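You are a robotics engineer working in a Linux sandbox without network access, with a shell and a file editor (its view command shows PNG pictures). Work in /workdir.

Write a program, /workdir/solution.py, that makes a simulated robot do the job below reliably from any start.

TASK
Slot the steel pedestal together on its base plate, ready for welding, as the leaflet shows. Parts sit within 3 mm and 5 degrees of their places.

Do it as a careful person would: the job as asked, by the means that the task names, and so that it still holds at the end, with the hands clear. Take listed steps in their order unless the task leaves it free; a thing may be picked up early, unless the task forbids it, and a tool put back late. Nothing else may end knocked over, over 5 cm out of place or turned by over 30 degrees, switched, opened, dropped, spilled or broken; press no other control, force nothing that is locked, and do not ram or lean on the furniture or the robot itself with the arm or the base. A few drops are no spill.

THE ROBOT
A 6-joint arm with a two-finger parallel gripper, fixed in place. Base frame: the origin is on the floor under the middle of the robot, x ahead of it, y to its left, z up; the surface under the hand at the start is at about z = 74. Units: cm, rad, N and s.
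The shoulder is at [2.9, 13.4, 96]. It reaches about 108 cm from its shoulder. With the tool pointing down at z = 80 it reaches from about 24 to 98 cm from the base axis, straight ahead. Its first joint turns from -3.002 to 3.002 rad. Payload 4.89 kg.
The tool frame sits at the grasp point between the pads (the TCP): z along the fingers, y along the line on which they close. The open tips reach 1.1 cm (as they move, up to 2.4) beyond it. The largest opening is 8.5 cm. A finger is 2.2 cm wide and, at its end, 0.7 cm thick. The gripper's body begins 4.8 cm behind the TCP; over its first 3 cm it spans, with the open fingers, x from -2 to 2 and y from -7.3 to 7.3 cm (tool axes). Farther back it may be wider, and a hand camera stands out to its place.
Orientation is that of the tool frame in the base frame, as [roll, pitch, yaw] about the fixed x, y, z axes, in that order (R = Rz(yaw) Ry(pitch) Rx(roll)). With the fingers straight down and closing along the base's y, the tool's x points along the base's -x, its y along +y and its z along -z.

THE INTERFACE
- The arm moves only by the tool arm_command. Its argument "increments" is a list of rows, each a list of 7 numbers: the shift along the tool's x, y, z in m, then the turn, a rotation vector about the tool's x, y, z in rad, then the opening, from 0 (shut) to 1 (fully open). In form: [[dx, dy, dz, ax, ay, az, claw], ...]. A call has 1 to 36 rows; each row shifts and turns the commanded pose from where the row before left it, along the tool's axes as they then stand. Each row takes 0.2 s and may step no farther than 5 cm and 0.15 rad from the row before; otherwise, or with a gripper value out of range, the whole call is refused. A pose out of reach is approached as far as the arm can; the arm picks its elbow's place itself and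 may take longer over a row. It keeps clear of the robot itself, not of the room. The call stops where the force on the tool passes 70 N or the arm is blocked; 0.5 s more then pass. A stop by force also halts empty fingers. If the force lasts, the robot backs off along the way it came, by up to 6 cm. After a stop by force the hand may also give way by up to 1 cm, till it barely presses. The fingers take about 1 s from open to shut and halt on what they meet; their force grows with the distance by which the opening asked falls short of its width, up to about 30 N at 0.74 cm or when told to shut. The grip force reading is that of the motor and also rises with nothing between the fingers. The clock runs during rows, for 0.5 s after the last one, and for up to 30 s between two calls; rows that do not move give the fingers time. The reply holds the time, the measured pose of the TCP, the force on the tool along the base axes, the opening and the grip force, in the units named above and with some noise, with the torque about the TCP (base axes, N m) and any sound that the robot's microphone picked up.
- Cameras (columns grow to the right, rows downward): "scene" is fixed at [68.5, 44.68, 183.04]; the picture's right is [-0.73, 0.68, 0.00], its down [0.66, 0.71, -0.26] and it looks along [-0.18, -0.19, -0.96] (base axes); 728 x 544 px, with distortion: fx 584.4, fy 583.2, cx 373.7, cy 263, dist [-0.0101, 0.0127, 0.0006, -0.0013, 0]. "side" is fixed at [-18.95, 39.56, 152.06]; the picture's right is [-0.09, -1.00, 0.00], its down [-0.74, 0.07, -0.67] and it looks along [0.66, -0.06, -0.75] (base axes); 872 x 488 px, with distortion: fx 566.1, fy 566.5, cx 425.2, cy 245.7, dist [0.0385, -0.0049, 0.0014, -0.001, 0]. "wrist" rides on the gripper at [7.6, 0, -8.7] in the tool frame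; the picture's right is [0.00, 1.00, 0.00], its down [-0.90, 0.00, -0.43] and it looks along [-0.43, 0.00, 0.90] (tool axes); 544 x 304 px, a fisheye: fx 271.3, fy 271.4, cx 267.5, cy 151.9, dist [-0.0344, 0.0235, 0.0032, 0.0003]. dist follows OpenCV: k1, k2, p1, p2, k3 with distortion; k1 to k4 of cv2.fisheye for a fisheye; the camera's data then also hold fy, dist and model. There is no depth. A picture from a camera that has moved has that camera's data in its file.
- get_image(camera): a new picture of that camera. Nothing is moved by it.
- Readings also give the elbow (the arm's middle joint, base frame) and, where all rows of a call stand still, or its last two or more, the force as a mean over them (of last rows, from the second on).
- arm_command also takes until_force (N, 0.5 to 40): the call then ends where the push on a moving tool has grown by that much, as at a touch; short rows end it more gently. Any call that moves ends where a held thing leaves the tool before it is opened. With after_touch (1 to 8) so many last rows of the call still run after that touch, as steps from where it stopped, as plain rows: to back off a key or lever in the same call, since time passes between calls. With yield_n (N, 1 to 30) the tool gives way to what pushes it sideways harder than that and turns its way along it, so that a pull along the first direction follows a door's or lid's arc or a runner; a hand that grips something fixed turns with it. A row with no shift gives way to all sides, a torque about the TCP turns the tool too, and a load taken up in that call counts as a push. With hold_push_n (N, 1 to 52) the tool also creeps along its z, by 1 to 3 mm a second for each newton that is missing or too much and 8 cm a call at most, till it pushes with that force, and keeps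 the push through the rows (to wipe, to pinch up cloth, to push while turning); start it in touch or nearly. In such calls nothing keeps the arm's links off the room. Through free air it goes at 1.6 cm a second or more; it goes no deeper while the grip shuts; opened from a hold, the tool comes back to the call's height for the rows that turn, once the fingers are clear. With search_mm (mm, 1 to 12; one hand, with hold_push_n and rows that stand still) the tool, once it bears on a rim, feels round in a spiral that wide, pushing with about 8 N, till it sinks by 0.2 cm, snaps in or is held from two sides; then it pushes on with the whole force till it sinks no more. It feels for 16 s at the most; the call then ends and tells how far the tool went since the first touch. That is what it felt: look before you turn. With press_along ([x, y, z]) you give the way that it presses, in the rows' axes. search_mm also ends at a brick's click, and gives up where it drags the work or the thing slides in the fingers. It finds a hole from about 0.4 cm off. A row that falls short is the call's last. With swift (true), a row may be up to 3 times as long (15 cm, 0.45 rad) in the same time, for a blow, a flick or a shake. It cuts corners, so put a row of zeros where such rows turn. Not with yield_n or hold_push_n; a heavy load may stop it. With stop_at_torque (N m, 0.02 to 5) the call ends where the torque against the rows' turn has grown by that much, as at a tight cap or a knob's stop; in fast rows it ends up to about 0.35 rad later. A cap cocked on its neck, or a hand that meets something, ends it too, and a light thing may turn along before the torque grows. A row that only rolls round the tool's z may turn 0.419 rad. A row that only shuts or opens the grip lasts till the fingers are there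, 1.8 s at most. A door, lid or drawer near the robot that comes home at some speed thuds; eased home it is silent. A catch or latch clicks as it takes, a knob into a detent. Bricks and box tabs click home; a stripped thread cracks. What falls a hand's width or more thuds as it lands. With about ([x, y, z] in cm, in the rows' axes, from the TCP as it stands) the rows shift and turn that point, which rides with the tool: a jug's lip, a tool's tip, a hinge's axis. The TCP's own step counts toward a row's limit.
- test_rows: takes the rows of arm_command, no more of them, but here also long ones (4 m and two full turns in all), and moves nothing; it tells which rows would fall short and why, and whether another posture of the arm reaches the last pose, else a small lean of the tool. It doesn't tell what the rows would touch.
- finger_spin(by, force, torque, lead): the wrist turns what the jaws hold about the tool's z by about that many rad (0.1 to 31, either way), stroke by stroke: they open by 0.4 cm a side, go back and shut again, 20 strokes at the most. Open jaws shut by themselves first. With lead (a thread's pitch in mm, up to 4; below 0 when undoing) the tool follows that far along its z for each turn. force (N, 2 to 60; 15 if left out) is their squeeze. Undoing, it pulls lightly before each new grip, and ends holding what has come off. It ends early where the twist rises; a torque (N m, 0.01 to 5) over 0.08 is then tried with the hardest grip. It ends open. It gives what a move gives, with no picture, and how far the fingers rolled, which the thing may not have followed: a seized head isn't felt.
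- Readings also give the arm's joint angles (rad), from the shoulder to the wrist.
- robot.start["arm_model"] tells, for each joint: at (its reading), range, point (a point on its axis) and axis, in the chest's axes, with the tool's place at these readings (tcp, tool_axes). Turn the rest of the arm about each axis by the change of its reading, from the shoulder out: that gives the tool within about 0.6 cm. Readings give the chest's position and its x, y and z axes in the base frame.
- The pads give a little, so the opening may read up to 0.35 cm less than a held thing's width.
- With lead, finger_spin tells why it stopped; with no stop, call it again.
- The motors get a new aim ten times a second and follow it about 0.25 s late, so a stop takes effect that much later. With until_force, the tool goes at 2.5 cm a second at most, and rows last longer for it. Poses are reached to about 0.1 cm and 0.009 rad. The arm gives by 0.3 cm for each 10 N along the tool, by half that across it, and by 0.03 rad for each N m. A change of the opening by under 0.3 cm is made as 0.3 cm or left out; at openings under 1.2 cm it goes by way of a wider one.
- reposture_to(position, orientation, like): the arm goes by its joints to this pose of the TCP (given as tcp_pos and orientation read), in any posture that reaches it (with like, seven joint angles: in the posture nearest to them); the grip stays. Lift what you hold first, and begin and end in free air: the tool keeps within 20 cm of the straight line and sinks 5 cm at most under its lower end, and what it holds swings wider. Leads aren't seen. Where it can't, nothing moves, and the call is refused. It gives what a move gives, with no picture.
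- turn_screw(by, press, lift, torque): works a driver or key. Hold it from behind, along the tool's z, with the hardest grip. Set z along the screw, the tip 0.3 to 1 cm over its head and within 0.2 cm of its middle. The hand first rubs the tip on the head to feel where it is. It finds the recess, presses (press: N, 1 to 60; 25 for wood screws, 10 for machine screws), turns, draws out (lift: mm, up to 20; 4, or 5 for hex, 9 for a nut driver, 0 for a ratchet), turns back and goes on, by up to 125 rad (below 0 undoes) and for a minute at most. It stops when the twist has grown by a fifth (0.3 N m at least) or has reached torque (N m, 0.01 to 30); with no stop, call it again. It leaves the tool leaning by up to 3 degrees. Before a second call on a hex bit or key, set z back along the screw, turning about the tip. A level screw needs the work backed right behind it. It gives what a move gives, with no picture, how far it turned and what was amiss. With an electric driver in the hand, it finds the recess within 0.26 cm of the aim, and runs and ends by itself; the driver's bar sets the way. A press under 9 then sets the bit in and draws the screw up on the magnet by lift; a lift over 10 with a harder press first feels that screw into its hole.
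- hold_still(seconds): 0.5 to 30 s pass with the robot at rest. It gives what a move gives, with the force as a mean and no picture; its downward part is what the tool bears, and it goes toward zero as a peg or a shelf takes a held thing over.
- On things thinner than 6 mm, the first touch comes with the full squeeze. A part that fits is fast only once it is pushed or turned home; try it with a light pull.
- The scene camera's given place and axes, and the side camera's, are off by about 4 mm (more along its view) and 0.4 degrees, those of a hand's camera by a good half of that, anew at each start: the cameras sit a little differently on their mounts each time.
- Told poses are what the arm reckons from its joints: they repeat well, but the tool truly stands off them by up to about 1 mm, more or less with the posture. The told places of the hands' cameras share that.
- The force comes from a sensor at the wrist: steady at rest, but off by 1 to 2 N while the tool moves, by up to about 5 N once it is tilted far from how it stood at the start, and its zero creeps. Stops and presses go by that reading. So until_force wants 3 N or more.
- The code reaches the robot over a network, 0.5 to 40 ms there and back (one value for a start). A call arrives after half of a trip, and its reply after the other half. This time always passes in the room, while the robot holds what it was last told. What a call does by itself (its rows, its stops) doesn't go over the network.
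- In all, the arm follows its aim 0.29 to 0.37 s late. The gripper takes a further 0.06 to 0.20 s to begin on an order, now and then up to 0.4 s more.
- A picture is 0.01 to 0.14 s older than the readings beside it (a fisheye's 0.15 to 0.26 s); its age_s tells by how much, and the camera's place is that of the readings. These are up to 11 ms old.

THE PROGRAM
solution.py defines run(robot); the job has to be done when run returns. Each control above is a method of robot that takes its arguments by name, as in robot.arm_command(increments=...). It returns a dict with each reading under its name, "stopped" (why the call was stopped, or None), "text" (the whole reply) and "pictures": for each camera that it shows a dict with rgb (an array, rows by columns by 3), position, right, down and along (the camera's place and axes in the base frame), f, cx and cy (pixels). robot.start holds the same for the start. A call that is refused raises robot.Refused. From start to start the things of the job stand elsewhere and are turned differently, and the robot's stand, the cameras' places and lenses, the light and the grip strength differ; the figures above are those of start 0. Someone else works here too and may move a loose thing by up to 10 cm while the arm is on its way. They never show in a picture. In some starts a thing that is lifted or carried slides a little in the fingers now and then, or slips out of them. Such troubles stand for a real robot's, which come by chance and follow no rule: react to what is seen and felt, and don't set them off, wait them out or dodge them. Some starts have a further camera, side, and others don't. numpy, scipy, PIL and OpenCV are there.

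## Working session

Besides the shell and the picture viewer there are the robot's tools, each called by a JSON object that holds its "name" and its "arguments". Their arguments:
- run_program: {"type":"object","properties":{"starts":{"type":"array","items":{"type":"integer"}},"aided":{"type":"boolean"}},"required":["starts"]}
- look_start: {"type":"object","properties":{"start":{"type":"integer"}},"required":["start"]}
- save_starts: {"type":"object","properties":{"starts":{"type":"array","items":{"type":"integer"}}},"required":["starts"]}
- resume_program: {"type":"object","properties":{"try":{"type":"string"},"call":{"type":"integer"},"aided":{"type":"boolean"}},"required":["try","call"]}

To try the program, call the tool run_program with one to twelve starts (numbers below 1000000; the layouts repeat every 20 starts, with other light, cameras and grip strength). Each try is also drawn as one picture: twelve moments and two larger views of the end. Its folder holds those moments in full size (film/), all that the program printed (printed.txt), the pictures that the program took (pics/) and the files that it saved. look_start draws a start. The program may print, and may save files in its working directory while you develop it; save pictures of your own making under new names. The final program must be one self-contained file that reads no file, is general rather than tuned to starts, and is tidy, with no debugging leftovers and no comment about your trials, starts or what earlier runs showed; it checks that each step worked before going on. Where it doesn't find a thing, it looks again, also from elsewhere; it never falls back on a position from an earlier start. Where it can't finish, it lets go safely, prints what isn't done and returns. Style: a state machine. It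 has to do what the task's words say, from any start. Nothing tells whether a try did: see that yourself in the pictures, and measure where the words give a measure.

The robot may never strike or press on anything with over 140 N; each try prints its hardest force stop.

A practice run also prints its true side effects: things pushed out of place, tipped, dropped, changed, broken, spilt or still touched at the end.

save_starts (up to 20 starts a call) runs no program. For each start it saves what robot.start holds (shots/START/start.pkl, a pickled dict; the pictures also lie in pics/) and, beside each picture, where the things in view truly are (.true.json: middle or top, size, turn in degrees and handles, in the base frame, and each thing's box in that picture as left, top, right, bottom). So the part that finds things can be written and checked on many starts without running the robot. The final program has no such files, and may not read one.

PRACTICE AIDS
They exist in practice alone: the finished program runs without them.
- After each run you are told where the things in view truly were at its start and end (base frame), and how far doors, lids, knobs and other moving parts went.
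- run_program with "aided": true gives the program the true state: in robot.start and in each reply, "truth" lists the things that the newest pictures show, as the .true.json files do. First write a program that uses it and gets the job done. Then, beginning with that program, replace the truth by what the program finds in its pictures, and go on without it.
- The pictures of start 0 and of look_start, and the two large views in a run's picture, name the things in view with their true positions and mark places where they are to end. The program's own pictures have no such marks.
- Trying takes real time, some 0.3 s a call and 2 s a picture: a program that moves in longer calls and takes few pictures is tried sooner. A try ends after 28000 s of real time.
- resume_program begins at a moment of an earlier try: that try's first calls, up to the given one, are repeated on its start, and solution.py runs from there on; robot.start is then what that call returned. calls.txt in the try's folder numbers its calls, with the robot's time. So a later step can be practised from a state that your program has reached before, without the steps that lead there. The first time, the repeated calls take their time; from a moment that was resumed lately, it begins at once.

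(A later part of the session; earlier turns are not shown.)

{"name": "run_program", "arguments": {"starts": [89,90,91,92,93,94,95,96,97,98,99,112], "aided": true}}

```text
start 89: the program ran to its end; ended at 875 s after 489 calls; force stops 0; side effects: none; picture: runs/033_start89/film.png
truly, at the start (base frame, cm): long web middle [41.7, 71.4, 77.7], turned -45.0 degrees; long web middle [38.2, 67.9, 77.7], turned -45.0 degrees; cross rib middle [78.8, 34.3, 76.9], turned -45.0 degrees; cross rib middle [75.3, 30.8, 76.9], turned -45.0 degrees; cross rib middle [71.8, 27.2, 76.9], turned -45.0 degrees; end plate middle [29.7, 66.5, 77.4], turned -45.0 degrees; end plate middle [36.8, 59.4, 77.4], turned -45.0 degrees; slotted top plate middle [69.7, 18.0, 76.6], turned -45.0 degrees; wide bush middle [80.8, 41.4, 75.2], turned -162.0 degrees; wide bush middle [91.3, 43.9, 75.2], turned -61.0 degrees; lifting lug middle [25.8, 61.2, 76.8], turned -45.0 degrees; lifting lug middle [31.5, 55.5, 76.8], turned -45.0 degrees; corner boss middle [88.0, 11.5, 75.2], turned -46.0 degrees; corner boss middle [65.4, 34.9, 75.2], turned 75.0 degrees; corner boss middle [46.0, 40.8, 75.2], turned -162.0 degrees; corner boss middle [65.6, 11.3, 75.2], turned -23.0 degrees
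truly, at the end (base frame, cm): long web middle [55.2, 45.3, 77.3], turned -45.0 degrees; long web middle [58.0, 48.1, 77.3], turned -45.0 degrees; cross rib middle [52.7, 50.6, 77.5], turned 45.0 degrees; cross rib middle [56.6, 46.7, 77.5], turned 45.0 degrees; cross rib middle [60.5, 42.8, 77.5], turned 45.0 degrees; end plate middle [62.1, 41.2, 77.0], turned -135.0 degrees; end plate middle [51.1, 52.2, 77.0], turned -135.0 degrees; slotted top plate middle [56.6, 46.7, 80.2], turned -45.0 degrees; wide bush middle [54.7, 48.6, 80.8], turned -142.0 degrees; wide bush middle [58.6, 44.7, 80.8], turned -49.0 degrees; lifting lug middle [61.5, 41.8, 81.9], turned -135.0 degrees; lifting lug middle [51.6, 51.6, 81.9], turned -135.0 degrees; corner boss middle [67.6, 43.1, 75.3], turned -18.0 degrees; corner boss middle [53.0, 57.6, 75.3], turned 135.0 degrees; corner boss middle [45.6, 50.3, 75.3], turned -162.0 degrees; corner boss middle [60.2, 35.7, 75.3], turned 26.0 degrees
END real 836 s; calls 489 pics 104 left []

start 90: the program ran to its end; ended at 820 s after 476 calls; force stops 0; side effects: none; picture: runs/033_start90/film.png
truly, at the start (base frame, cm): long web middle [20.5, 71.4, 77.7], turned -45.0 degrees; long web middle [17.0, 67.9, 77.7], turned -45.0 degrees; cross rib middle [57.6, 34.3, 76.9], turned -45.0 degrees; cross rib middle [54.1, 30.8, 76.9], turned -45.0 degrees; cross rib middle [50.6, 27.2, 76.9], turned -45.0 degrees; end plate middle [8.5, 66.5, 77.4], turned -45.0 degrees; end plate middle [15.6, 59.4, 77.4], turned -45.0 degrees; slotted top plate middle [48.4, 18.0, 76.6], turned -45.0 degrees; wide bush middle [57.4, 39.8, 75.2], turned 112.0 degrees; wide bush middle [63.4, 34.3, 75.2], turned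 -30.0 degrees; lifting lug middle [4.6, 61.2, 76.8], turned -45.0 degrees; lifting lug middle [10.3, 55.5, 76.8], turned -45.0 degrees; corner boss middle [73.8, 42.0, 75.2], turned 26.0 degrees; corner boss middle [70.4, 28.8, 75.2], turned 170.0 degrees; corner boss middle [60.4, 7.9, 75.2], turned -5.0 degrees; corner boss middle [45.1, 11.4, 75.2], turned 92.0 degrees
truly, at the end (base frame, cm): long web middle [33.9, 45.3, 77.3], turned -45.0 degrees; long web middle [36.8, 48.1, 77.3], turned -45.0 degrees; cross rib middle [31.5, 50.6, 77.5], turned 45.0 degrees; cross rib middle [35.4, 46.7, 77.5], turned 45.0 degrees; cross rib middle [39.3, 42.8, 77.5], turned 45.0 degrees; end plate middle [40.8, 41.2, 77.0], turned -135.0 degrees; end plate middle [29.9, 52.2, 77.0], turned -135.0 degrees; slotted top plate middle [35.4, 46.7, 80.2], turned -45.0 degrees; wide bush middle [37.3, 44.8, 80.8], turned 124.0 degrees; wide bush middle [33.4, 48.6, 80.8], turned -1.0 degrees; lifting lug middle [40.3, 41.7, 81.9], turned -135.0 degrees; lifting lug middle [30.4, 51.6, 81.9], turned -135.0 degrees; corner boss middle [46.4, 43.1, 75.3], turned 46.0 degrees; corner boss middle [31.8, 57.7, 75.3], turned -149.0 degrees; corner boss middle [39.0, 35.7, 75.3], turned 45.0 degrees; corner boss middle [24.4, 50.2, 75.3], turned 138.0 degrees
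END real 805 s; calls 476 pics 102 left []

start 91: the program ran to its end; ended at 1301 s after 722 calls; force stops 0; side effects: none; picture: runs/033_start91/film.png
truly, at the start (base frame, cm): long web middle [34.6, 64.3, 77.7], turned -45.0 degrees; long web middle [31.1, 60.8, 77.7], turned -45.0 degrees; cross rib middle [71.8, 27.2, 76.9], turned -45.0 degrees; cross rib middle [68.2, 23.7, 76.9], turned -45.0 degrees; cross rib middle [64.7, 20.2, 76.9], turned -45.0 degrees; end plate middle [22.6, 59.4, 77.4], turned -45.0 degrees; end plate middle [29.7, 52.3, 77.4], turned -45.0 degrees; slotted top plate middle [62.6, 11.0, 76.6], turned -45.0 degrees; wide bush middle [51.1, 22.2, 75.2], turned -156.0 degrees; wide bush middle [58.9, 3.3, 75.2], turned -115.0 degrees; lifting lug middle [18.7, 54.1, 76.8], turned -45.0 degrees; lifting lug middle [24.4, 48.4, 76.8], turned -45.0 degrees; corner boss middle [83.9, 8.0, 75.2], turned -53.0 degrees; corner boss middle [91.3, 16.5, 75.2], turned 132.0 degrees; corner boss middle [44.5, 28.6, 75.2], turned -124.0 degrees; corner boss middle [63.7, 31.5, 75.2], turned 110.0 degrees
truly, at the end (base frame, cm): long web middle [50.9, 41.0, 77.3], turned -45.0 degrees; long web middle [48.1, 38.2, 77.3], turned 135.0 degrees; cross rib middle [45.6, 43.5, 77.5], turned 45.0 degrees; cross rib middle [49.5, 39.6, 77.5], turned 45.0 degrees; cross rib middle [53.4, 35.7, 77.5], turned 45.0 degrees; end plate middle [55.0, 34.1, 77.0], turned -135.0 degrees; end plate middle [44.0, 45.1, 77.0], turned -135.0 degrees; slotted top plate middle [49.5, 39.6, 80.2], turned -45.0 degrees; wide bush middle [47.6, 41.6, 80.8], turned -136.0 degrees; wide bush middle [51.5, 37.7, 80.8], turned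 -76.0 degrees; lifting lug middle [54.4, 34.6, 81.9], turned -135.0 degrees; lifting lug middle [44.6, 44.5, 81.9], turned -135.0 degrees; corner boss middle [53.1, 28.6, 75.3], turned -3.0 degrees; corner boss middle [60.5, 36.0, 75.3], turned 155.0 degrees; corner boss middle [38.5, 43.2, 75.3], turned -105.0 degrees; corner boss middle [45.9, 50.6, 75.3], turned -160.0 degrees
END real 1201 s; calls 722 pics 122 left []

start 92: the program ran to its end; ended at 787 s after 463 calls; force stops 0; side effects: none; picture: runs/033_start92/film.png
truly, at the start (base frame, cm): long web middle [27.6, 64.3, 77.7], turned -45.0 degrees; long web middle [24.0, 60.8, 77.7], turned -45.0 degrees; cross rib middle [64.7, 27.2, 76.9], turned -45.0 degrees; cross rib middle [61.2, 23.7, 76.9], turned -45.0 degrees; cross rib middle [57.6, 20.2, 76.9], turned -45.0 degrees; end plate middle [15.6, 59.4, 77.4], turned -45.0 degrees; end plate middle [22.6, 52.3, 77.4], turned -45.0 degrees; slotted top plate middle [55.5, 11.0, 76.6], turned -45.0 degrees; wide bush middle [46.3, 9.8, 75.2], turned 89.0 degrees; wide bush middle [38.7, 26.7, 75.2], turned -48.0 degrees; lifting lug middle [11.7, 54.1, 76.8], turned -45.0 degrees; lifting lug middle [17.3, 48.4, 76.8], turned -45.0 degrees; corner boss middle [72.4, 30.6, 75.2], turned 7.0 degrees; corner boss middle [78.4, 26.6, 75.2], turned 49.0 degrees; corner boss middle [56.6, 41.6, 75.2], turned 156.0 degrees; corner boss middle [54.1, 1.6, 75.2], turned 30.0 degrees
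truly, at the end (base frame, cm): long web middle [41.0, 38.2, 77.3], turned -45.0 degrees; long web middle [43.8, 41.0, 77.3], turned -45.0 degrees; cross rib middle [38.5, 43.5, 77.5], turned 45.0 degrees; cross rib middle [42.4, 39.6, 77.5], turned 45.0 degrees; cross rib middle [46.3, 35.7, 77.5], turned 45.0 degrees; end plate middle [47.9, 34.1, 77.0], turned -135.0 degrees; end plate middle [36.9, 45.1, 77.0], turned -135.0 degrees; slotted top plate middle [42.4, 39.6, 80.2], turned -45.0 degrees; wide bush middle [44.4, 37.6, 80.8], turned 119.0 degrees; wide bush middle [40.5, 41.6, 80.8], turned -40.0 degrees; lifting lug middle [47.4, 34.7, 81.9], turned -135.0 degrees; lifting lug middle [37.4, 44.5, 81.9], turned -135.0 degrees; corner boss middle [31.4, 43.2, 75.3], turned 37.0 degrees; corner boss middle [38.9, 50.5, 75.3], turned 87.0 degrees; corner boss middle [53.4, 36.0, 75.3], turned 156.0 degrees; corner boss middle [46.0, 28.7, 75.3], turned 80.0 degrees
END real 783 s; calls 463 pics 104 left []

start 93: the program ran to its end; ended at 772 s after 439 calls; force stops 0; side effects: none; picture: runs/033_start93/film.png
truly, at the start (base frame, cm): long web middle [31.1, 60.8, 77.7], turned -45.0 degrees; long web middle [27.6, 57.3, 77.7], turned -45.0 degrees; cross rib middle [68.2, 23.7, 76.9], turned -45.0 degrees; cross rib middle [64.7, 20.2, 76.9], turned -45.0 degrees; cross rib middle [61.2, 16.6, 76.9], turned -45.0 degrees; end plate middle [19.1, 55.9, 77.4], turned -45.0 degrees; end plate middle [26.2, 48.8, 77.4], turned -45.0 degrees; slotted top plate middle [59.0, 7.4, 76.6], turned -45.0 degrees; wide bush middle [76.5, 3.4, 75.2], turned -115.0 degrees; wide bush middle [63.6, -5.8, 75.2], turned 50.0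 degrees; lifting lug middle [15.2, 50.6, 76.8], turned -45.0 degrees; lifting lug middle [20.9, 44.9, 76.8], turned -45.0 degrees; corner boss middle [58.6, 37.8, 75.2], turned 174.0 degrees; corner boss middle [82.7, 33.3, 75.2], turned -7.0 degrees; corner boss middle [70.9, 29.8, 75.2], turned 46.0 degrees; corner boss middle [89.1, 17.1, 75.2], turned -11.0 degrees
truly, at the end (base frame, cm): long web middle [44.5, 34.6, 77.3], turned -45.0 degrees; long web middle [47.4, 37.5, 77.3], turned -45.0 degrees; cross rib middle [42.1, 39.9, 77.5], turned 45.0 degrees; cross rib middle [46.0, 36.1, 77.5], turned 45.0 degrees; cross rib middle [49.9, 32.2, 77.5], turned 45.0 degrees; end plate middle [51.5, 30.6, 77.0], turned -135.0 degrees; end plate middle [40.5, 41.6, 77.0], turned -135.0 degrees; slotted top plate middle [46.0, 36.1, 80.2], turned -45.0 degrees; wide bush middle [44.0, 38.0, 80.8], turned -76.0 degrees; wide bush middle [48.0, 34.1, 80.8], turned 98.0 degrees; lifting lug middle [50.9, 31.1, 81.9], turned -135.0 degrees; lifting lug middle [41.1, 41.0, 81.9], turned -135.0 degrees; corner boss middle [57.0, 32.4, 75.3], turned 174.0 degrees; corner boss middle [35.0, 39.7, 75.3], turned 13.0 degrees; corner boss middle [49.6, 25.1, 75.3], turned 75.0 degrees; corner boss middle [42.3, 47.0, 75.3], turned 29.0 degrees
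END real 787 s; calls 439 pics 91 left []

start 94: the program ran to its end; ended at 783 s after 442 calls; force stops 0; side effects: none; picture: runs/033_start94/film.png
truly, at the start (base frame, cm): long web middle [31.1, 75.0, 77.7], turned -45.0 degrees; long web middle [27.6, 71.4, 77.7], turned -45.0 degrees; cross rib middle [68.2, 37.8, 76.9], turned -45.0 degrees; cross rib middle [64.7, 34.3, 76.9], turned -45.0 degrees; cross rib middle [61.2, 30.8, 76.9], turned -45.0 degrees; end plate middle [19.1, 70.0, 77.4], turned -45.0 degrees; end plate middle [26.2, 62.9, 77.4], turned -45.0 degrees; slotted top plate middle [59.0, 21.6, 76.6], turned -45.0 degrees; wide bush middle [69.2, 8.6, 75.2], turned -105.0 degrees; wide bush middle [58.1, 39.9, 75.2], turned -17.0 degrees; lifting lug middle [15.2, 64.7, 76.8], turned -45.0 degrees; lifting lug middle [20.8, 59.0, 76.8], turned -45.0 degrees; corner boss middle [71.5, 14.3, 75.2], turned 1.0 degrees; corner boss middle [63.7, 52.6, 75.2], turned 108.0 degrees; corner boss middle [84.3, 40.7, 75.2], turned -59.0 degrees; corner boss middle [88.7, 22.7, 75.2], turned 88.0 degrees
truly, at the end (base frame, cm): long web middle [44.6, 48.8, 77.3], turned -45.0 degrees; long web middle [47.4, 51.6, 77.3], turned -45.0 degrees; cross rib middle [42.1, 54.1, 77.5], turned 45.0 degrees; cross rib middle [46.0, 50.2, 77.5], turned 45.0 degrees; cross rib middle [49.9, 46.4, 77.5], turned 45.0 degrees; end plate middle [51.4, 44.7, 77.0], turned -135.0 degrees; end plate middle [40.5, 55.7, 77.0], turned -135.0 degrees; slotted top plate middle [46.0, 50.2, 80.2], turned -45.0 degrees; wide bush middle [47.9, 48.3, 80.8], turned -64.0 degrees; wide bush middle [44.0, 52.2, 80.8], turned 3.0 degrees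; lifting lug middle [50.9, 45.3, 81.9], turned -135.0 degrees; lifting lug middle [41.0, 55.2, 81.9], turned -135.0 degrees; corner boss middle [35.0, 53.8, 75.3], turned 52.0 degrees; corner boss middle [42.4, 61.2, 75.3], turned 128.0 degrees; corner boss middle [56.9, 46.6, 75.3], turned -39.0 degrees; corner boss middle [49.6, 39.3, 75.3], turned 128.0 degrees
END real 759 s; calls 442 pics 90 left []

start 95: the program ran to its end; ended at 1030 s after 559 calls; force stops 0; side effects: none; picture: runs/033_start95/film.png
truly, at the start (base frame, cm): long web middle [20.5, 71.4, 77.7], turned -45.0 degrees; long web middle [17.0, 67.9, 77.7], turned -45.0 degrees; cross rib middle [57.6, 34.3, 76.9], turned -45.0 degrees; cross rib middle [54.1, 30.8, 76.9], turned -45.0 degrees; cross rib middle [50.6, 27.2, 76.9], turned -45.0 degrees; end plate middle [8.5, 66.5, 77.4], turned -45.0 degrees; end plate middle [15.6, 59.4, 77.4], turned -45.0 degrees; slotted top plate middle [48.4, 18.0, 76.6], turned -45.0 degrees; wide bush middle [53.5, 53.8, 75.2], turned -19.0 degrees; wide bush middle [79.5, 30.0, 75.2], turned 18.0 degrees; lifting lug middle [4.6, 61.2, 76.8], turned -45.0 degrees; lifting lug middle [10.3, 55.5, 76.8], turned -45.0 degrees; corner boss middle [49.0, 6.7, 75.2], turned -113.0 degrees; corner boss middle [69.3, 14.2, 75.2], turned 1.0 degrees; corner boss middle [35.5, 31.0, 75.2], turned -64.0 degrees; corner boss middle [74.4, 31.0, 75.2], turned -144.0 degrees
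truly, at the end (base frame, cm): long web middle [36.8, 48.1, 77.3], turned -45.0 degrees; long web middle [33.9, 45.3, 77.3], turned 135.0 degrees; cross rib middle [31.5, 50.5, 77.5], turned 45.0 degrees; cross rib middle [35.4, 46.7, 77.5], turned 45.0 degrees; cross rib middle [39.2, 42.7, 77.5], turned 45.0 degrees; end plate middle [40.9, 41.1, 77.0], turned -135.0 degrees; end plate middle [29.9, 52.2, 77.0], turned -135.0 degrees; slotted top plate middle [35.4, 46.7, 80.2], turned -45.0 degrees; wide bush middle [33.5, 48.6, 80.8], turned -9.0 degrees; wide bush middle [37.3, 44.7, 80.8], turned 49.0 degrees; lifting lug middle [40.3, 41.7, 81.9], turned -135.0 degrees; lifting lug middle [30.4, 51.6, 81.9], turned -135.0 degrees; corner boss middle [39.0, 35.7, 75.3], turned -65.0 degrees; corner boss middle [31.8, 57.6, 75.3], turned 55.0 degrees; corner boss middle [24.4, 50.3, 75.3], turned -52.0 degrees; corner boss middle [46.4, 43.0, 75.3], turned -121.0 degrees
END real 992 s; calls 559 pics 108 left []

start 96: the program ran to its end; ended at 836 s after 450 calls; force stops 0; side effects: none; picture: runs/033_start96/film.png
truly, at the start (base frame, cm): long web middle [24.0, 75.0, 77.7], turned -45.0 degrees; long web middle [20.5, 71.4, 77.7], turned -45.0 degrees; cross rib middle [61.2, 37.8, 76.9], turned -45.0 degrees; cross rib middle [57.6, 34.3, 76.9], turned -45.0 degrees; cross rib middle [54.1, 30.8, 76.9], turned -45.0 degrees; end plate middle [12.0, 70.0, 77.4], turned -45.0 degrees; end plate middle [19.1, 62.9, 77.4], turned -45.0 degrees; slotted top plate middle [52.0, 21.6, 76.6], turned -45.0 degrees; wide bush middle [48.7, 14.3, 75.2], turned -60.0 degrees; wide bush middle [79.8, 42.1, 75.2], turned 115.0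 degrees; lifting lug middle [8.1, 64.7, 76.8], turned -45.0 degrees; lifting lug middle [13.8, 59.0, 76.8], turned -45.0 degrees; corner boss middle [73.2, 16.4, 75.2], turned 136.0 degrees; corner boss middle [74.2, 34.3, 75.2], turned -65.0 degrees; corner boss middle [55.7, 48.6, 75.2], turned 152.0 degrees; corner boss middle [70.6, 19.9, 75.2], turned 24.0 degrees
truly, at the end (base frame, cm): long web middle [37.5, 48.8, 77.3], turned -45.0 degrees; long web middle [40.3, 51.6, 77.3], turned -45.0 degrees; cross rib middle [35.0, 54.1, 77.5], turned 45.0 degrees; cross rib middle [38.9, 50.2, 77.5], turned 45.0 degrees; cross rib middle [42.8, 46.3, 77.5], turned 45.0 degrees; end plate middle [44.4, 44.8, 77.0], turned -135.0 degrees; end plate middle [33.4, 55.7, 77.0], turned -135.0 degrees; slotted top plate middle [38.9, 50.2, 80.2], turned -45.0 degrees; wide bush middle [36.9, 52.2, 80.8], turned -19.0 degrees; wide bush middle [40.9, 48.3, 80.8], turned 141.0 degrees; lifting lug middle [43.8, 45.3, 81.9], turned -135.0 degrees; lifting lug middle [33.9, 55.2, 81.9], turned -135.0 degrees; corner boss middle [35.3, 61.2, 75.3], turned -168.0 degrees; corner boss middle [42.5, 39.2, 75.3], turned -39.0 degrees; corner boss middle [49.8, 46.6, 75.3], turned 150.0 degrees; corner boss middle [27.9, 53.8, 75.3], turned 74.0 degrees
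END real 835 s; calls 450 pics 97 left []

start 97: the program ran to its end; ended at 791 s after 447 calls; force stops 0; side effects: none; picture: runs/033_start97/film.png
truly, at the start (base frame, cm): long web middle [20.5, 64.4, 77.7], turned -45.0 degrees; long web middle [17.0, 60.8, 77.7], turned -45.0 degrees; cross rib middle [57.6, 27.2, 76.9], turned -45.0 degrees; cross rib middle [54.1, 23.7, 76.9], turned -45.0 degrees; cross rib middle [50.6, 20.2, 76.9], turned -45.0 degrees; end plate middle [8.5, 59.4, 77.4], turned -45.0 degrees; end plate middle [15.5, 52.3, 77.4], turned -45.0 degrees; slotted top plate middle [48.4, 11.0, 76.6], turned -45.0 degrees; wide bush middle [62.8, -0.4, 75.2], turned -19.0 degrees; wide bush middle [76.1, 16.4, 75.2], turned -52.0 degrees; lifting lug middle [4.6, 54.1, 76.8], turned -45.0 degrees; lifting lug middle [10.2, 48.4, 76.8], turned -45.0 degrees; corner boss middle [30.5, 26.5, 75.2], turned 13.0 degrees; corner boss middle [67.5, 7.4, 75.2], turned -12.0 degrees; corner boss middle [66.2, 28.8, 75.2], turned 62.0 degrees; corner boss middle [35.6, 21.1, 75.2], turned 36.0 degrees
truly, at the end (base frame, cm): long web middle [33.9, 38.2, 77.3], turned -45.0 degrees; long web middle [36.8, 41.0, 77.3], turned -45.0 degrees; cross rib middle [39.2, 35.7, 77.5], turned 45.0 degrees; cross rib middle [35.4, 39.6, 77.5], turned 45.0 degrees; cross rib middle [31.5, 43.5, 77.5], turned 45.0 degrees; end plate middle [40.9, 34.1, 77.0], turned -135.0 degrees; end plate middle [29.9, 45.1, 77.0], turned -135.0 degrees; slotted top plate middle [35.4, 39.6, 80.2], turned -45.0 degrees; wide bush middle [37.3, 37.7, 80.8], turned 31.0 degrees; wide bush middle [33.5, 41.6, 80.8], turned -12.0 degrees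; lifting lug middle [40.3, 34.6, 81.9], turned -135.0 degrees; lifting lug middle [30.4, 44.5, 81.9], turned -135.0 degrees; corner boss middle [46.4, 36.0, 75.3], turned 13.0 degrees; corner boss middle [31.8, 50.6, 75.3], turned 48.0 degrees; corner boss middle [39.0, 28.7, 75.3], turned 102.0 degrees; corner boss middle [24.4, 43.2, 75.3], turned 66.0 degrees
END real 800 s; calls 447 pics 103 left []

start 98: the program ran to its end; ended at 764 s after 449 calls; force stops 0; side effects: none; picture: runs/033_start98/film.png
truly, at the start (base frame, cm): long web middle [41.7, 71.4, 77.7], turned -45.0 degrees; long web middle [38.2, 67.9, 77.7], turned -45.0 degrees; cross rib middle [78.8, 34.3, 76.9], turned -45.0 degrees; cross rib middle [75.3, 30.8, 76.9], turned -45.0 degrees; cross rib middle [71.8, 27.2, 76.9], turned -45.0 degrees; end plate middle [29.7, 66.5, 77.4], turned -45.0 degrees; end plate middle [36.8, 59.4, 77.4], turned -45.0 degrees; slotted top plate middle [69.7, 18.0, 76.6], turned -45.0 degrees; wide bush middle [90.2, 13.3, 75.2], turned -174.0 degrees; wide bush middle [54.4, 22.4, 75.2], turned 136.0 degrees; lifting lug middle [25.8, 61.2, 76.8], turned -45.0 degrees; lifting lug middle [31.5, 55.5, 76.8], turned -45.0 degrees; corner boss middle [95.9, 32.4, 75.2], turned -142.0 degrees; corner boss middle [65.2, 11.2, 75.2], turned 17.0 degrees; corner boss middle [81.7, 3.0, 75.2], turned 85.0 degrees; corner boss middle [61.0, 29.5, 75.2], turned -53.0 degrees
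truly, at the end (base frame, cm): long web middle [55.2, 45.2, 77.3], turned -45.0 degrees; long web middle [58.0, 48.1, 77.3], turned -45.0 degrees; cross rib middle [52.7, 50.5, 77.5], turned 45.0 degrees; cross rib middle [56.6, 46.7, 77.5], turned 45.0 degrees; cross rib middle [60.5, 42.8, 77.5], turned 45.0 degrees; end plate middle [62.1, 41.2, 77.0], turned -135.0 degrees; end plate middle [51.1, 52.2, 77.0], turned -135.0 degrees; slotted top plate middle [56.6, 46.6, 80.2], turned -45.0 degrees; wide bush middle [58.6, 44.6, 80.8], turned -145.0 degrees; wide bush middle [54.7, 48.6, 80.8], turned 165.0 degrees; lifting lug middle [61.5, 41.7, 81.9], turned -135.0 degrees; lifting lug middle [51.7, 51.6, 81.9], turned -135.0 degrees; corner boss middle [60.2, 35.7, 75.3], turned -139.0 degrees; corner boss middle [45.6, 50.3, 75.3], turned 55.0 degrees; corner boss middle [67.5, 43.0, 75.3], turned 114.0 degrees; corner boss middle [53.0, 57.6, 75.3], turned 26.0 degrees
END real 757 s; calls 449 pics 92 left []

start 99: the program ran to its end; ended at 780 s after 450 calls; force stops 0; side effects: none; picture: runs/033_start99/film.png
truly, at the start (base frame, cm): long web middle [27.6, 64.3, 77.7], turned -45.0 degrees; long web middle [24.0, 60.8, 77.7], turned -45.0 degrees; cross rib middle [64.7, 27.2, 76.9], turned -45.0 degrees; cross rib middle [61.2, 23.7, 76.9], turned -45.0 degrees; cross rib middle [57.6, 20.2, 76.9], turned -45.0 degrees; end plate middle [15.6, 59.4, 77.4], turned -45.0 degrees; end plate middle [22.6, 52.3, 77.4], turned -45.0 degrees; slotted top plate middle [55.5, 11.0, 76.6], turned -45.0 degrees; wide bush middle [51.4, 44.9, 75.2], turned 41.0 degrees; wide bush middle [77.2, 35.1, 75.2], turned -169.0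 degrees; lifting lug middle [11.7, 54.1, 76.8], turned -45.0 degrees; lifting lug middle [17.3, 48.4, 76.8], turned -45.0 degrees; corner boss middle [49.7, 5.3, 75.2], turned 100.0 degrees; corner boss middle [81.3, 10.8, 75.2], turned -133.0 degrees; corner boss middle [58.2, 39.0, 75.2], turned 166.0 degrees; corner boss middle [79.6, 6.0, 75.2], turned 156.0 degrees
truly, at the end (base frame, cm): long web middle [41.0, 38.2, 77.3], turned -45.0 degrees; long web middle [43.8, 41.0, 77.3], turned -45.0 degrees; cross rib middle [38.5, 43.5, 77.5], turned 45.0 degrees; cross rib middle [42.4, 39.6, 77.5], turned 45.0 degrees; cross rib middle [46.4, 35.7, 77.5], turned 45.0 degrees; end plate middle [48.0, 34.1, 77.0], turned -135.0 degrees; end plate middle [36.9, 45.1, 77.0], turned -135.0 degrees; slotted top plate middle [42.4, 39.6, 80.2], turned -45.0 degrees; wide bush middle [44.4, 37.7, 80.8], turned 41.0 degrees; wide bush middle [40.5, 41.6, 80.8], turned -143.0 degrees; lifting lug middle [47.4, 34.7, 81.9], turned -135.0 degrees; lifting lug middle [37.5, 44.6, 81.9], turned -135.0 degrees; corner boss middle [46.0, 28.6, 75.3], turned 160.0 degrees; corner boss middle [31.5, 43.2, 75.3], turned -95.0 degrees; corner boss middle [53.4, 36.0, 75.3], turned 166.0 degrees; corner boss middle [38.8, 50.5, 75.3], turned -152.0 degrees
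END real 772 s; calls 450 pics 94 left []

start 112: the program ran to its end; ended at 1110 s after 620 calls; force stops 0; side effects: none; picture: runs/033_start112/film.png
truly, at the start (base frame, cm): long web middle [27.6, 64.4, 77.7], turned -45.0 degrees; long web middle [24.0, 60.8, 77.7], turned -45.0 degrees; cross rib middle [64.7, 27.2, 76.9], turned -45.0 degrees; cross rib middle [61.2, 23.7, 76.9], turned -45.0 degrees; cross rib middle [57.6, 20.2, 76.9], turned -45.0 degrees; end plate middle [15.5, 59.4, 77.4], turned -45.0 degrees; end plate middle [22.6, 52.3, 77.4], turned -45.0 degrees; slotted top plate middle [55.5, 11.0, 76.6], turned -45.0 degrees; wide bush middle [46.3, 9.8, 75.2], turned 89.0 degrees; wide bush middle [38.7, 26.7, 75.2], turned -48.0 degrees; lifting lug middle [11.7, 54.1, 76.8], turned -45.0 degrees; lifting lug middle [17.3, 48.4, 76.8], turned -45.0 degrees; corner boss middle [72.4, 30.6, 75.2], turned 7.0 degrees; corner boss middle [78.4, 26.6, 75.2], turned 49.0 degrees; corner boss middle [56.6, 41.6, 75.2], turned 156.0 degrees; corner boss middle [54.1, 1.6, 75.2], turned 30.0 degrees
truly, at the end (base frame, cm): long web middle [41.0, 38.2, 77.3], turned -45.0 degrees; long web middle [43.8, 41.0, 77.3], turned -45.0 degrees; cross rib middle [38.5, 43.4, 77.5], turned 45.0 degrees; cross rib middle [42.4, 39.6, 77.5], turned 45.0 degrees; cross rib middle [46.3, 35.7, 77.5], turned 45.0 degrees; end plate middle [47.9, 34.1, 77.0], turned -135.0 degrees; end plate middle [36.9, 45.1, 77.0], turned -135.0 degrees; slotted top plate middle [42.5, 39.6, 80.2], turned -45.0 degrees; wide bush middle [40.5, 41.6, 80.8], turned 128.0 degrees; wide bush middle [44.4, 37.7, 80.8], turned -39.0 degrees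; lifting lug middle [47.4, 34.6, 81.9], turned 45.0 degrees; lifting lug middle [37.5, 44.5, 81.9], turned -135.0 degrees; corner boss middle [31.4, 43.2, 75.3], turned 37.0 degrees; corner boss middle [38.8, 50.6, 75.3], turned 80.0 degrees; corner boss middle [53.4, 36.0, 75.3], turned 156.0 degrees; corner boss middle [46.0, 28.7, 75.3], turned 78.0 degrees
END real 1036 s; calls 620 pics 140 left []
```

```bash
cd /workdir; python3 sm.py 033 | cut -c1-200 | grep -v "  plan" | head -90
```

```text
##### 033_start112 w1 w2 r1 r1 r1(sl1.3) p1(sl1.67) p1 p1 b1 b1 l1(sl1.93) l1 b5[0.0,-0.08] b1 b1 b1 | scans 12 exam 18 base [] maxF 7.5 left []
  244 trouble: the part is not between the fingers
  250   found wide bush [6.4, -12.19, 1.25] [-0.5, 0.0, -0.0] err [-0.05, -0.05, -0.06] tilt 0
  316 trouble: stopped in row 10: the held thing left the tool; the commanded pose is now the me
  338   found lifting lug [-15.65, -12.83, 0.2] [-41.4, -0.0, 90.0] err [-0.07, -0.11, -0.01] tilt 90
  353   found lifting lug [-15.18, -16.12, 0.2] [-34.8, -0.0, 90.0] err [-0.04, -0.01, -0.01] tilt 90
  362 trouble: stopped in row 10: the held thing left the tool; the commanded pose is now the me
  368   found lifting lug [-28.11, -15.21, 1.6] [13.8, -0.0, 90.0] err [-0.05, -0.0, -0.01] tilt 90
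  386 trouble: stopped in row 12: the held thing left the tool; the commanded pose is now the me
  405   found lifting lug [-3.83, -14.65, 0.2] [57.5, 0.0, 90.0] err [-0.07, -0.06, -0.01] tilt 90
  412 trouble: the part is not between the fingers
  426   found lifting lug [5.75, -16.98, 0.2] [64.8, 0.0, 90.0] err [0.03, -0.06, -0.01] tilt 90
  443   found lifting lug [29.53, -14.85, 1.6] [0.1, -0.0, 90.0] err [0.01, -0.07, -0.01] tilt 90
##### 033_start89 w1 w1 r1(sl2.06) r1 r1 p1 p1 p1 b1 b1 l1 l1 b1 b1 b1 b1 | scans 8 exam 9 base [] maxF 11.2 left []
  287 trouble: stopped in row 12: the held thing left the tool; the commanded pose is now the me
  293   found lifting lug [-14.89, -5.72, 0.2] [26.7, -0.0, 90.0] err [-0.09, -0.05, -0.0] tilt 90
  310   found lifting lug [-18.07, -6.49, 1.6] [90.3, -0.0, 90.0] err [-0.08, -0.06, -0.0] tilt 90
##### 033_start90 w1 w1 r1 r1 r1 p1 p2 p1 b1 b1 l1 l1 b1 b1 b1 b3[0.01,-0.08] | scans 7 exam 9 base [] maxF 3.8 left []
  371 trouble: the part is not between the fingers
  393   found corner boss [26.02, -20.31, 1.25] [1.3, -0.0, -0.0] err [-0.03, -0.05, -0.06] tilt 0
##### 033_start91 w29(sl4.09)[0.09,-0.02]FAIL w1 w1 r1 r1 r1 p1 p1 p1 b1 b4(sl0.3)[-0.0,-0.03] l1 l1 b6[0.01,-0.13] b2 b1 b1 | scans 9 exam 13 base ['([0.01, 0.02], -0.0)'] maxF 9.3 left []
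  119 == put_aside long web call 206 t=351.4 w=0.39
  122 trouble: stopped in row 15: the held thing left the tool; the commanded pose is now the me
  141   found long web [-16.15, 0.61, 1.51] [-52.3, 1.8, 87.9] err [0.02, 0.06, -0.03] tilt 88
  158   found long web [31.55, -9.38, 3.1] [179.9, 0.0, 90.0] err [0.05, 0.08, -0.02] tilt 90
  306 trouble: stopped in row 11: the held thing left the tool; the commanded pose is now the me
  312   found end plate [-11.26, -7.62, 1.0] [101.0, -14.2, 88.1] err [0.01, 0.02, -0.03] tilt 87
  329   found end plate [24.47, -12.3, 3.1] [-0.1, 0.0, 90.0] err [0.07, 0.03, -0.02] tilt 90
##### 033_start92 w1(sl1.23) w1 r1 r1 r1 p1 p1 p1 b1 b1 l1 l1 b1 b1 b1 b1 | scans 9 exam 9 base [] maxF 2.8 left []
##### 033_start93 w1 w1 r1 r1 r1 p1 p1 p1 b1 b1 l1 l1 b1 b1 b5[-0.12,-0.11] b1 | scans 6 exam 6 base [] maxF 2.3 left []
##### 033_start94 w1 w1 r1 r1 r1 p1 p1 p1 b1 b1 l1 l1 b1 b1 b1 b1 | scans 5 exam 6 base [] maxF 2.2 left []
##### 033_start95 w16(sl4.3)[0.0,0.04] w1 w1 r1 r1(sl0.52) r1 p1 p1 p1 b1 b1 l1 l1 b1 b1 b1 b1 | scans 9 exam 9 base [] maxF 5.1 left []
  121      test_rows: row 4, 5, 6, 7, 8, 9, 10, 11, 12, 13, 14, 15 (row 4: the arm would meet th
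  123      test_rows: row 5, 6, 7, 8, 9, 10, 11, 12, 13, 14, 15 (row 5: the arm would meet the r
  124      test_rows: row 4, 5, 6, 7, 8, 9, 10, 11, 12, 13, 14, 15 (row 4: the arm would meet th
  126      test_rows: row 5, 6, 7, 8, 9, 10, 11, 12, 13, 14, 15 (row 5: the arm would meet the r
  134 trouble: stopped in row 4: the held thing left the tool; the commanded pose is now the mea
  140   found long web [-4.23, -1.38, 1.2] [1.1, -0.0, 90.0] err [-0.07, 0.11, -0.02] tilt 90
  141      test_rows: row 4, 5, 6, 7, 8, 9, 10, 11, 12, 13, 14, 15, 16 (row 4: the arm would mee
  142      test_rows: row 4, 5, 6, 7, 8, 9, 10, 11, 12, 13, 14, 15 (row 4: the arm would meet th
  144      test_rows: row 4, 5, 6, 7, 8, 9, 10, 11, 12, 13, 14, 15, 16 (row 4: the arm would mee
  145      test_rows: row 4, 5, 6, 7, 8, 9, 10, 11, 12, 13, 14, 15 (row 4: the arm would meet th
  163   found long web [31.59, -9.39, 3.1] [-179.9, 0.0, 90.0] err [-0.11, 0.07, -0.02] tilt 90
##### 033_start96 w1 w1 r1 r1 r1 p1 p1(sl0.51) p1 b1 b1 l1 l1 b1 b1 b1 b1 | scans 5 exam 8 base [] maxF 2.9 left []
  136 trouble: stopped in row 9: the held thing left the tool; the commanded pose is now the mea
  147   found cross rib [20.51, 1.62, 3.9] [15.9, 0.0, 0.0] err [0.02, -0.04, -0.03] tilt 0
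##### 033_start97 w1 w1 r1 r1 r1 p1 p1 p1 b1 b1 l1 l1 b1 b1 b1 b1 | scans 11 exam 8 base [] maxF 2.8 left []
##### 033_start98 w1 w1 r1 r1 r1 p1 p2 p1 b1 b1 l1 l1 b1 b1 b1 b1 | scans 4 exam 7 base ['([0.02, -0.03], -0.1)'] maxF 11.0 left []
##### 033_start99 w1 w1 r1 r1 r1 p1 p1 p1 b1 b1 l1 l1 b1 b1 b1 b1 | scans 6 exam 7 base [] maxF 2.8 left []
```

```bash
cd /workdir; grep -n "== grasp" runs/033_start91/full.txt | head -1; awk '/== grasp/{c++} c==1' runs/033_start91/full.txt | cut -c1-230 | head -24; echo ...;  awk '/== grasp/{c++} c==1' runs/033_start95/full.txt | cut -c1-230 | head -40
```

```text
81:== grasp long web call 80 t=165.3 w=1.92
== grasp long web call 80 t=165.3 w=1.92
   [84] t=170.8 5 at [-28.05, 2.02, 5.57] F [0.5, 0.1, 0.3] M [-0.02, 0.08, -0.01] w 1.92 | None
== carry long web call 86 t=173.9 w=0.39
   [88] pic wrist tcp [-0.03, 2.05, 9.31] TRUE-exp [-1.7, -0.1, -3.25] at [-1.7, 1.95, 4.18] yaw -45.0 tilt 1
     fit_edges ([0.006, 0.002, 0.0, 0.0], 0.94)
== insert long web call 88 t=179.9 w=0.39
   [91] t=183.4 5 at [0.6, 2.65, 9.28] F [-0.1, 0.6, 0.0] M [-0.08, 0.05, 0.03] w 0.39 | r 3: F
   [94] t=187.3 5 at [-0.0, 2.05, 9.28] F [0.3, 0.2, -2.3] M [-0.06, 0.04, 0.02] w 0.39 | r 5: F
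   [99] t=194.0 5 at [-0.14, 1.9, 9.28] F [0.5, 0.1, -1.4] M [-0.04, 0.06, 0.02] w 0.39 | r 9: F
   [103] t=199.7 5 at [-0.0, 1.88, 9.32] F [0.3, 0.4, -2.0] M [-0.09, 0.04, -0.01] w 0.39 | r 9: F
   [108] t=206.7 5 at [0.58, 2.69, 9.28] F [0.3, 0.2, -2.1] M [-0.05, 0.03, -0.04] w 0.39 | r 9: F
   [113] t=213.6 5 at [-0.15, 2.04, 9.29] F [0.4, 0.6, -2.5] M [-0.11, 0.05, -0.01] w 0.39 | r 9: F
   [116] t=218.4 5 at [0.19, 2.0, 9.3] F [0.4, -0.1, -1.6] M [-0.04, 0.09, 0.01] w 0.39 | r 9: F
   [119] t=223.1 5 at [-0.04, 2.23, 9.3] F [0.6, 0.1, -2.1] M [-0.06, 0.07, -0.03] w 0.39 | r 9: F
   [124] t=229.8 5 at [0.1, 2.17, 9.27] F [0.2, 0.4, -1.9] M [-0.08, 0.04, -0.01] w 0.39 | r 9: F
   [129] t=236.5 5 at [-0.16, 2.19, 9.29] F [0.5, 0.1, -2.3] M [-0.04, 0.06, 0.0] w 0.39 | r 9: F
   [134] t=243.5 5 at [0.53, 2.67, 9.29] F [0.3, 0.1, -2.5] M [-0.05, 0.03, 0.0] w 0.39 | r 9: F
   [138] t=249.4 5 at [-0.3, 2.07, 9.3] F [0.7, -0.1, -2.2] M [-0.02, 0.08, -0.02] w 0.39 | r 9: F
   [143] t=256.1 5 at [0.11, 1.84, 9.27] F [0.6, 0.1, -2.3] M [-0.05, 0.08, -0.02] w 0.39 | r 9: F
   [145] t=259.8 5 at [-0.05, 1.78, 9.27] F [0.7, -0.2, -2.4] M [-0.01, 0.08, -0.01] w 0.39 | r 9: F
   [147] t=263.5 5 at [-0.36, 1.87, 9.3] F [0.3, 0.4, -3.0] M [-0.1, 0.05, -0.01] w 0.39 | r 9: F
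   [152] t=270.2 5 at [-0.22, 1.75, 9.27] F [0.1, -0.1, -2.1] M [-0.02, 0.0, -0.03] w 0.39 | r 9: F
   [157] t=277.1 5 at [0.56, 2.56, 9.29] F [0.3, 0.0, -2.2] M [-0.03, 0.05, 0.01] w 0.39 | r 9: F
   [160] t=282.0 5 at [0.08, 1.73, 9.29] F [0.1, 0.2, -2.7] M [-0.05, 0.0, -0.02] w 0.39 | r 9: F
...
== grasp long web call 82 t=171.8 w=1.95
   [85] t=176.6 5 at [-28.03, 2.03, 5.58] F [-0.9, 0.2, 0.4] M [-0.04, -0.12, 0.01] w 1.95 | None
== carry long web call 87 t=179.8 w=0.4
   [89] pic wrist tcp [-0.01, 2.08, 9.35] TRUE-exp [-4.39, 0.11, -3.29] at [-4.38, 2.19, 4.18] yaw -45.0 tilt 0
     fit_edges ([0.029, -0.003, -0.0, -0.0], 1.0)
== insert long web call 89 t=186.2 w=0.4
   [92] t=189.9 5 at [0.62, 2.61, 9.33] F [-0.4, 0.1, 0.1] M [0.0, -0.11, -0.01] w 0.4 | r 3: F
   [94] t=193.0 5 at [-0.05, 2.05, 9.34] F [0.0, -0.1, 0.4] M [0.06, -0.04, 0.0] w 0.4 | r 5: F
   [96] t=196.7 5 at [0.04, 1.84, 9.35] F [-0.4, -0.3, -1.5] M [0.04, -0.07, 0.0] w 0.4 | r 9: F
   [101] t=203.2 5 at [0.13, 2.01, 9.82] F [0.1, 0.1, -1.1] M [-0.01, 0.01, -0.01] w 0.4 | r 6: F
   [103] t=207.6 5 at [0.61, 2.64, 9.38] F [-0.2, -0.2, -1.3] M [0.0, -0.06, 0.02] w 0.4 | r 12: F
   [105] t=212.3 5 at [-0.12, 1.94, 9.34] F [-0.3, 0.2, -1.7] M [-0.04, -0.06, 0.01] w 0.4 | r 11: F
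   [110] t=219.4 5 at [0.08, 2.21, 9.38] F [-0.3, -0.6, -1.9] M [0.06, -0.09, -0.01] w 0.4 | r 9: F
   [112] t=223.3 5 at [-0.17, 2.06, 9.38] F [-0.1, -0.1, -1.1] M [0.01, -0.01, 0.0] w 0.4 | r 9: F
   [116] t=229.3 5 at [-0.09, 2.28, 9.36] F [-0.3, 0.0, -1.5] M [-0.01, -0.06, -0.01] w 0.4 | r 9: F
   [120] t=235.3 5 at [-0.11, 1.78, 9.39] F [-0.5, -0.1, -1.8] M [0.0, -0.11, 0.01] w 0.4 | r 9: F
   [122] t=239.4 5 at [0.56, 2.64, 9.39] F [-0.1, 0.0, -1.4] M [-0.01, -0.05, -0.01] w 0.4 | r 9: F
   [125] t=244.6 5 at [0.22, 1.84, 9.39] F [-0.5, -0.3, -1.6] M [0.05, -0.08, -0.01] w 0.4 | r 10: F
   [128] t=249.6 5 at [-0.24, 1.88, 9.4] F [-0.4, 0.2, -1.7] M [-0.04, -0.1, 0.01] w 0.4 | r 9: F
   [131] t=254.7 5 at [0.28, 2.14, 9.41] F [0.3, -0.5, -2.1] M [0.04, 0.02, 0.0] w 0.4 | r 10: F
   [133] t=257.6 5 at [-0.22, 2.22, 10.23] F [-0.5, 0.2, -2.2] M [-0.04, -0.07, 0.0] w 0.4 | r 5: F
   [138] t=264.5 5 at [0.6, 2.64, 10.75] F [-0.4, -0.3, -2.4] M [-0.01, -0.11, 0.01] w 0.4 | r 7: F
   [140] t=269.1 5 at [-0.02, 2.04, 9.48] F [-0.3, -0.2, -1.4] M [0.02, -0.04, 0.01] w 0.4 | r 13: F
     PROBE long web True off [0.0, 0.04, 4.3] touches 16 slide 4.3
== release long web call 140 t=269.1 w=0.4
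   [141] t=270.6  at [-0.0, 1.94, 9.48] F [-0.2, -0.3, 0.3] M [0.02, -0.04, 0.01] w 1.28 | None
   [142] t=272.4  at [-0.02, 1.93, 13.49] F [0.0, -0.5, -0.1] M [0.06, 0.0, -0.02] w 1.28 | None
== inspect  call 142 t=272.4 w=1.28
   [144] pic wrist tcp [-0.02, 1.94, 17.42] TRUE-exp [-4.31, -3.41, -2.12] at [-4.31, -1.41, 1.18] yaw -44.0 tilt 90
     fit_edges ([-0.336, 0.187, 0.0, 0.03, -0.0, 0.0], 0.22)
== examine  call 144 t=273.6 w=1.28 lead 1.00 [0.0, 2.0, 0.1]
   [146] pic wrist tcp [-1.83, 0.54, 14.1] 
   [148] pic wrist tcp [-0.01, -0.26, 14.07] 
   [150] pic wrist tcp [1.77, 0.54, 14.06] 
     find ('long web', [0.0, 2.0, 0.1], 'long web [-4.22, -1.51, 1.2] ypr [0.6, -0.0, 90.0]', 'TRUE-exp [-0.08, 0.09, -0.02] at [-4.31, -1.41, 1.18] yaw -44.0 tilt 90')
     test_rows: row 4, 5, 6, 7, 8, 9, 10, 11, 12, 13, 14, 15 (row 4: the arm would meet the robot's body; short by 1.3 cm and 0.087 rad; another posture of the arm reaches the last pose)
     test_rows: row 4, 5, 6, 7, 8, 9, 10, 11, 12, 13, 14, 15 (row 4: the arm would meet the robot's body; short by 0.7 cm and 0.052 rad; another posture of the arm reaches the last pose)
     test_rows: row 5, 6, 7, 8, 9, 10, 11, 12, 13, 14, 15 (row 5: the arm would meet the robot's body; short by 7.3 cm and 0.506 rad; another posture of the arm reaches the last pose)
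     test_rows: row 4, 5, 6, 7, 8, 9, 10, 11, 12, 13, 14, 15 (row 4: the arm would meet the robot's body; short by 1.3 cm and 0.087 rad; another posture of the arm reaches the last pose)
     test_rows: row 4, 5, 6, 7, 8, 9, 10, 11, 12, 13, 14, 15 (row 4: the arm would meet the robot's body; short by 0.7 cm and 0.052 rad; another posture of the arm reaches the last pose)
```

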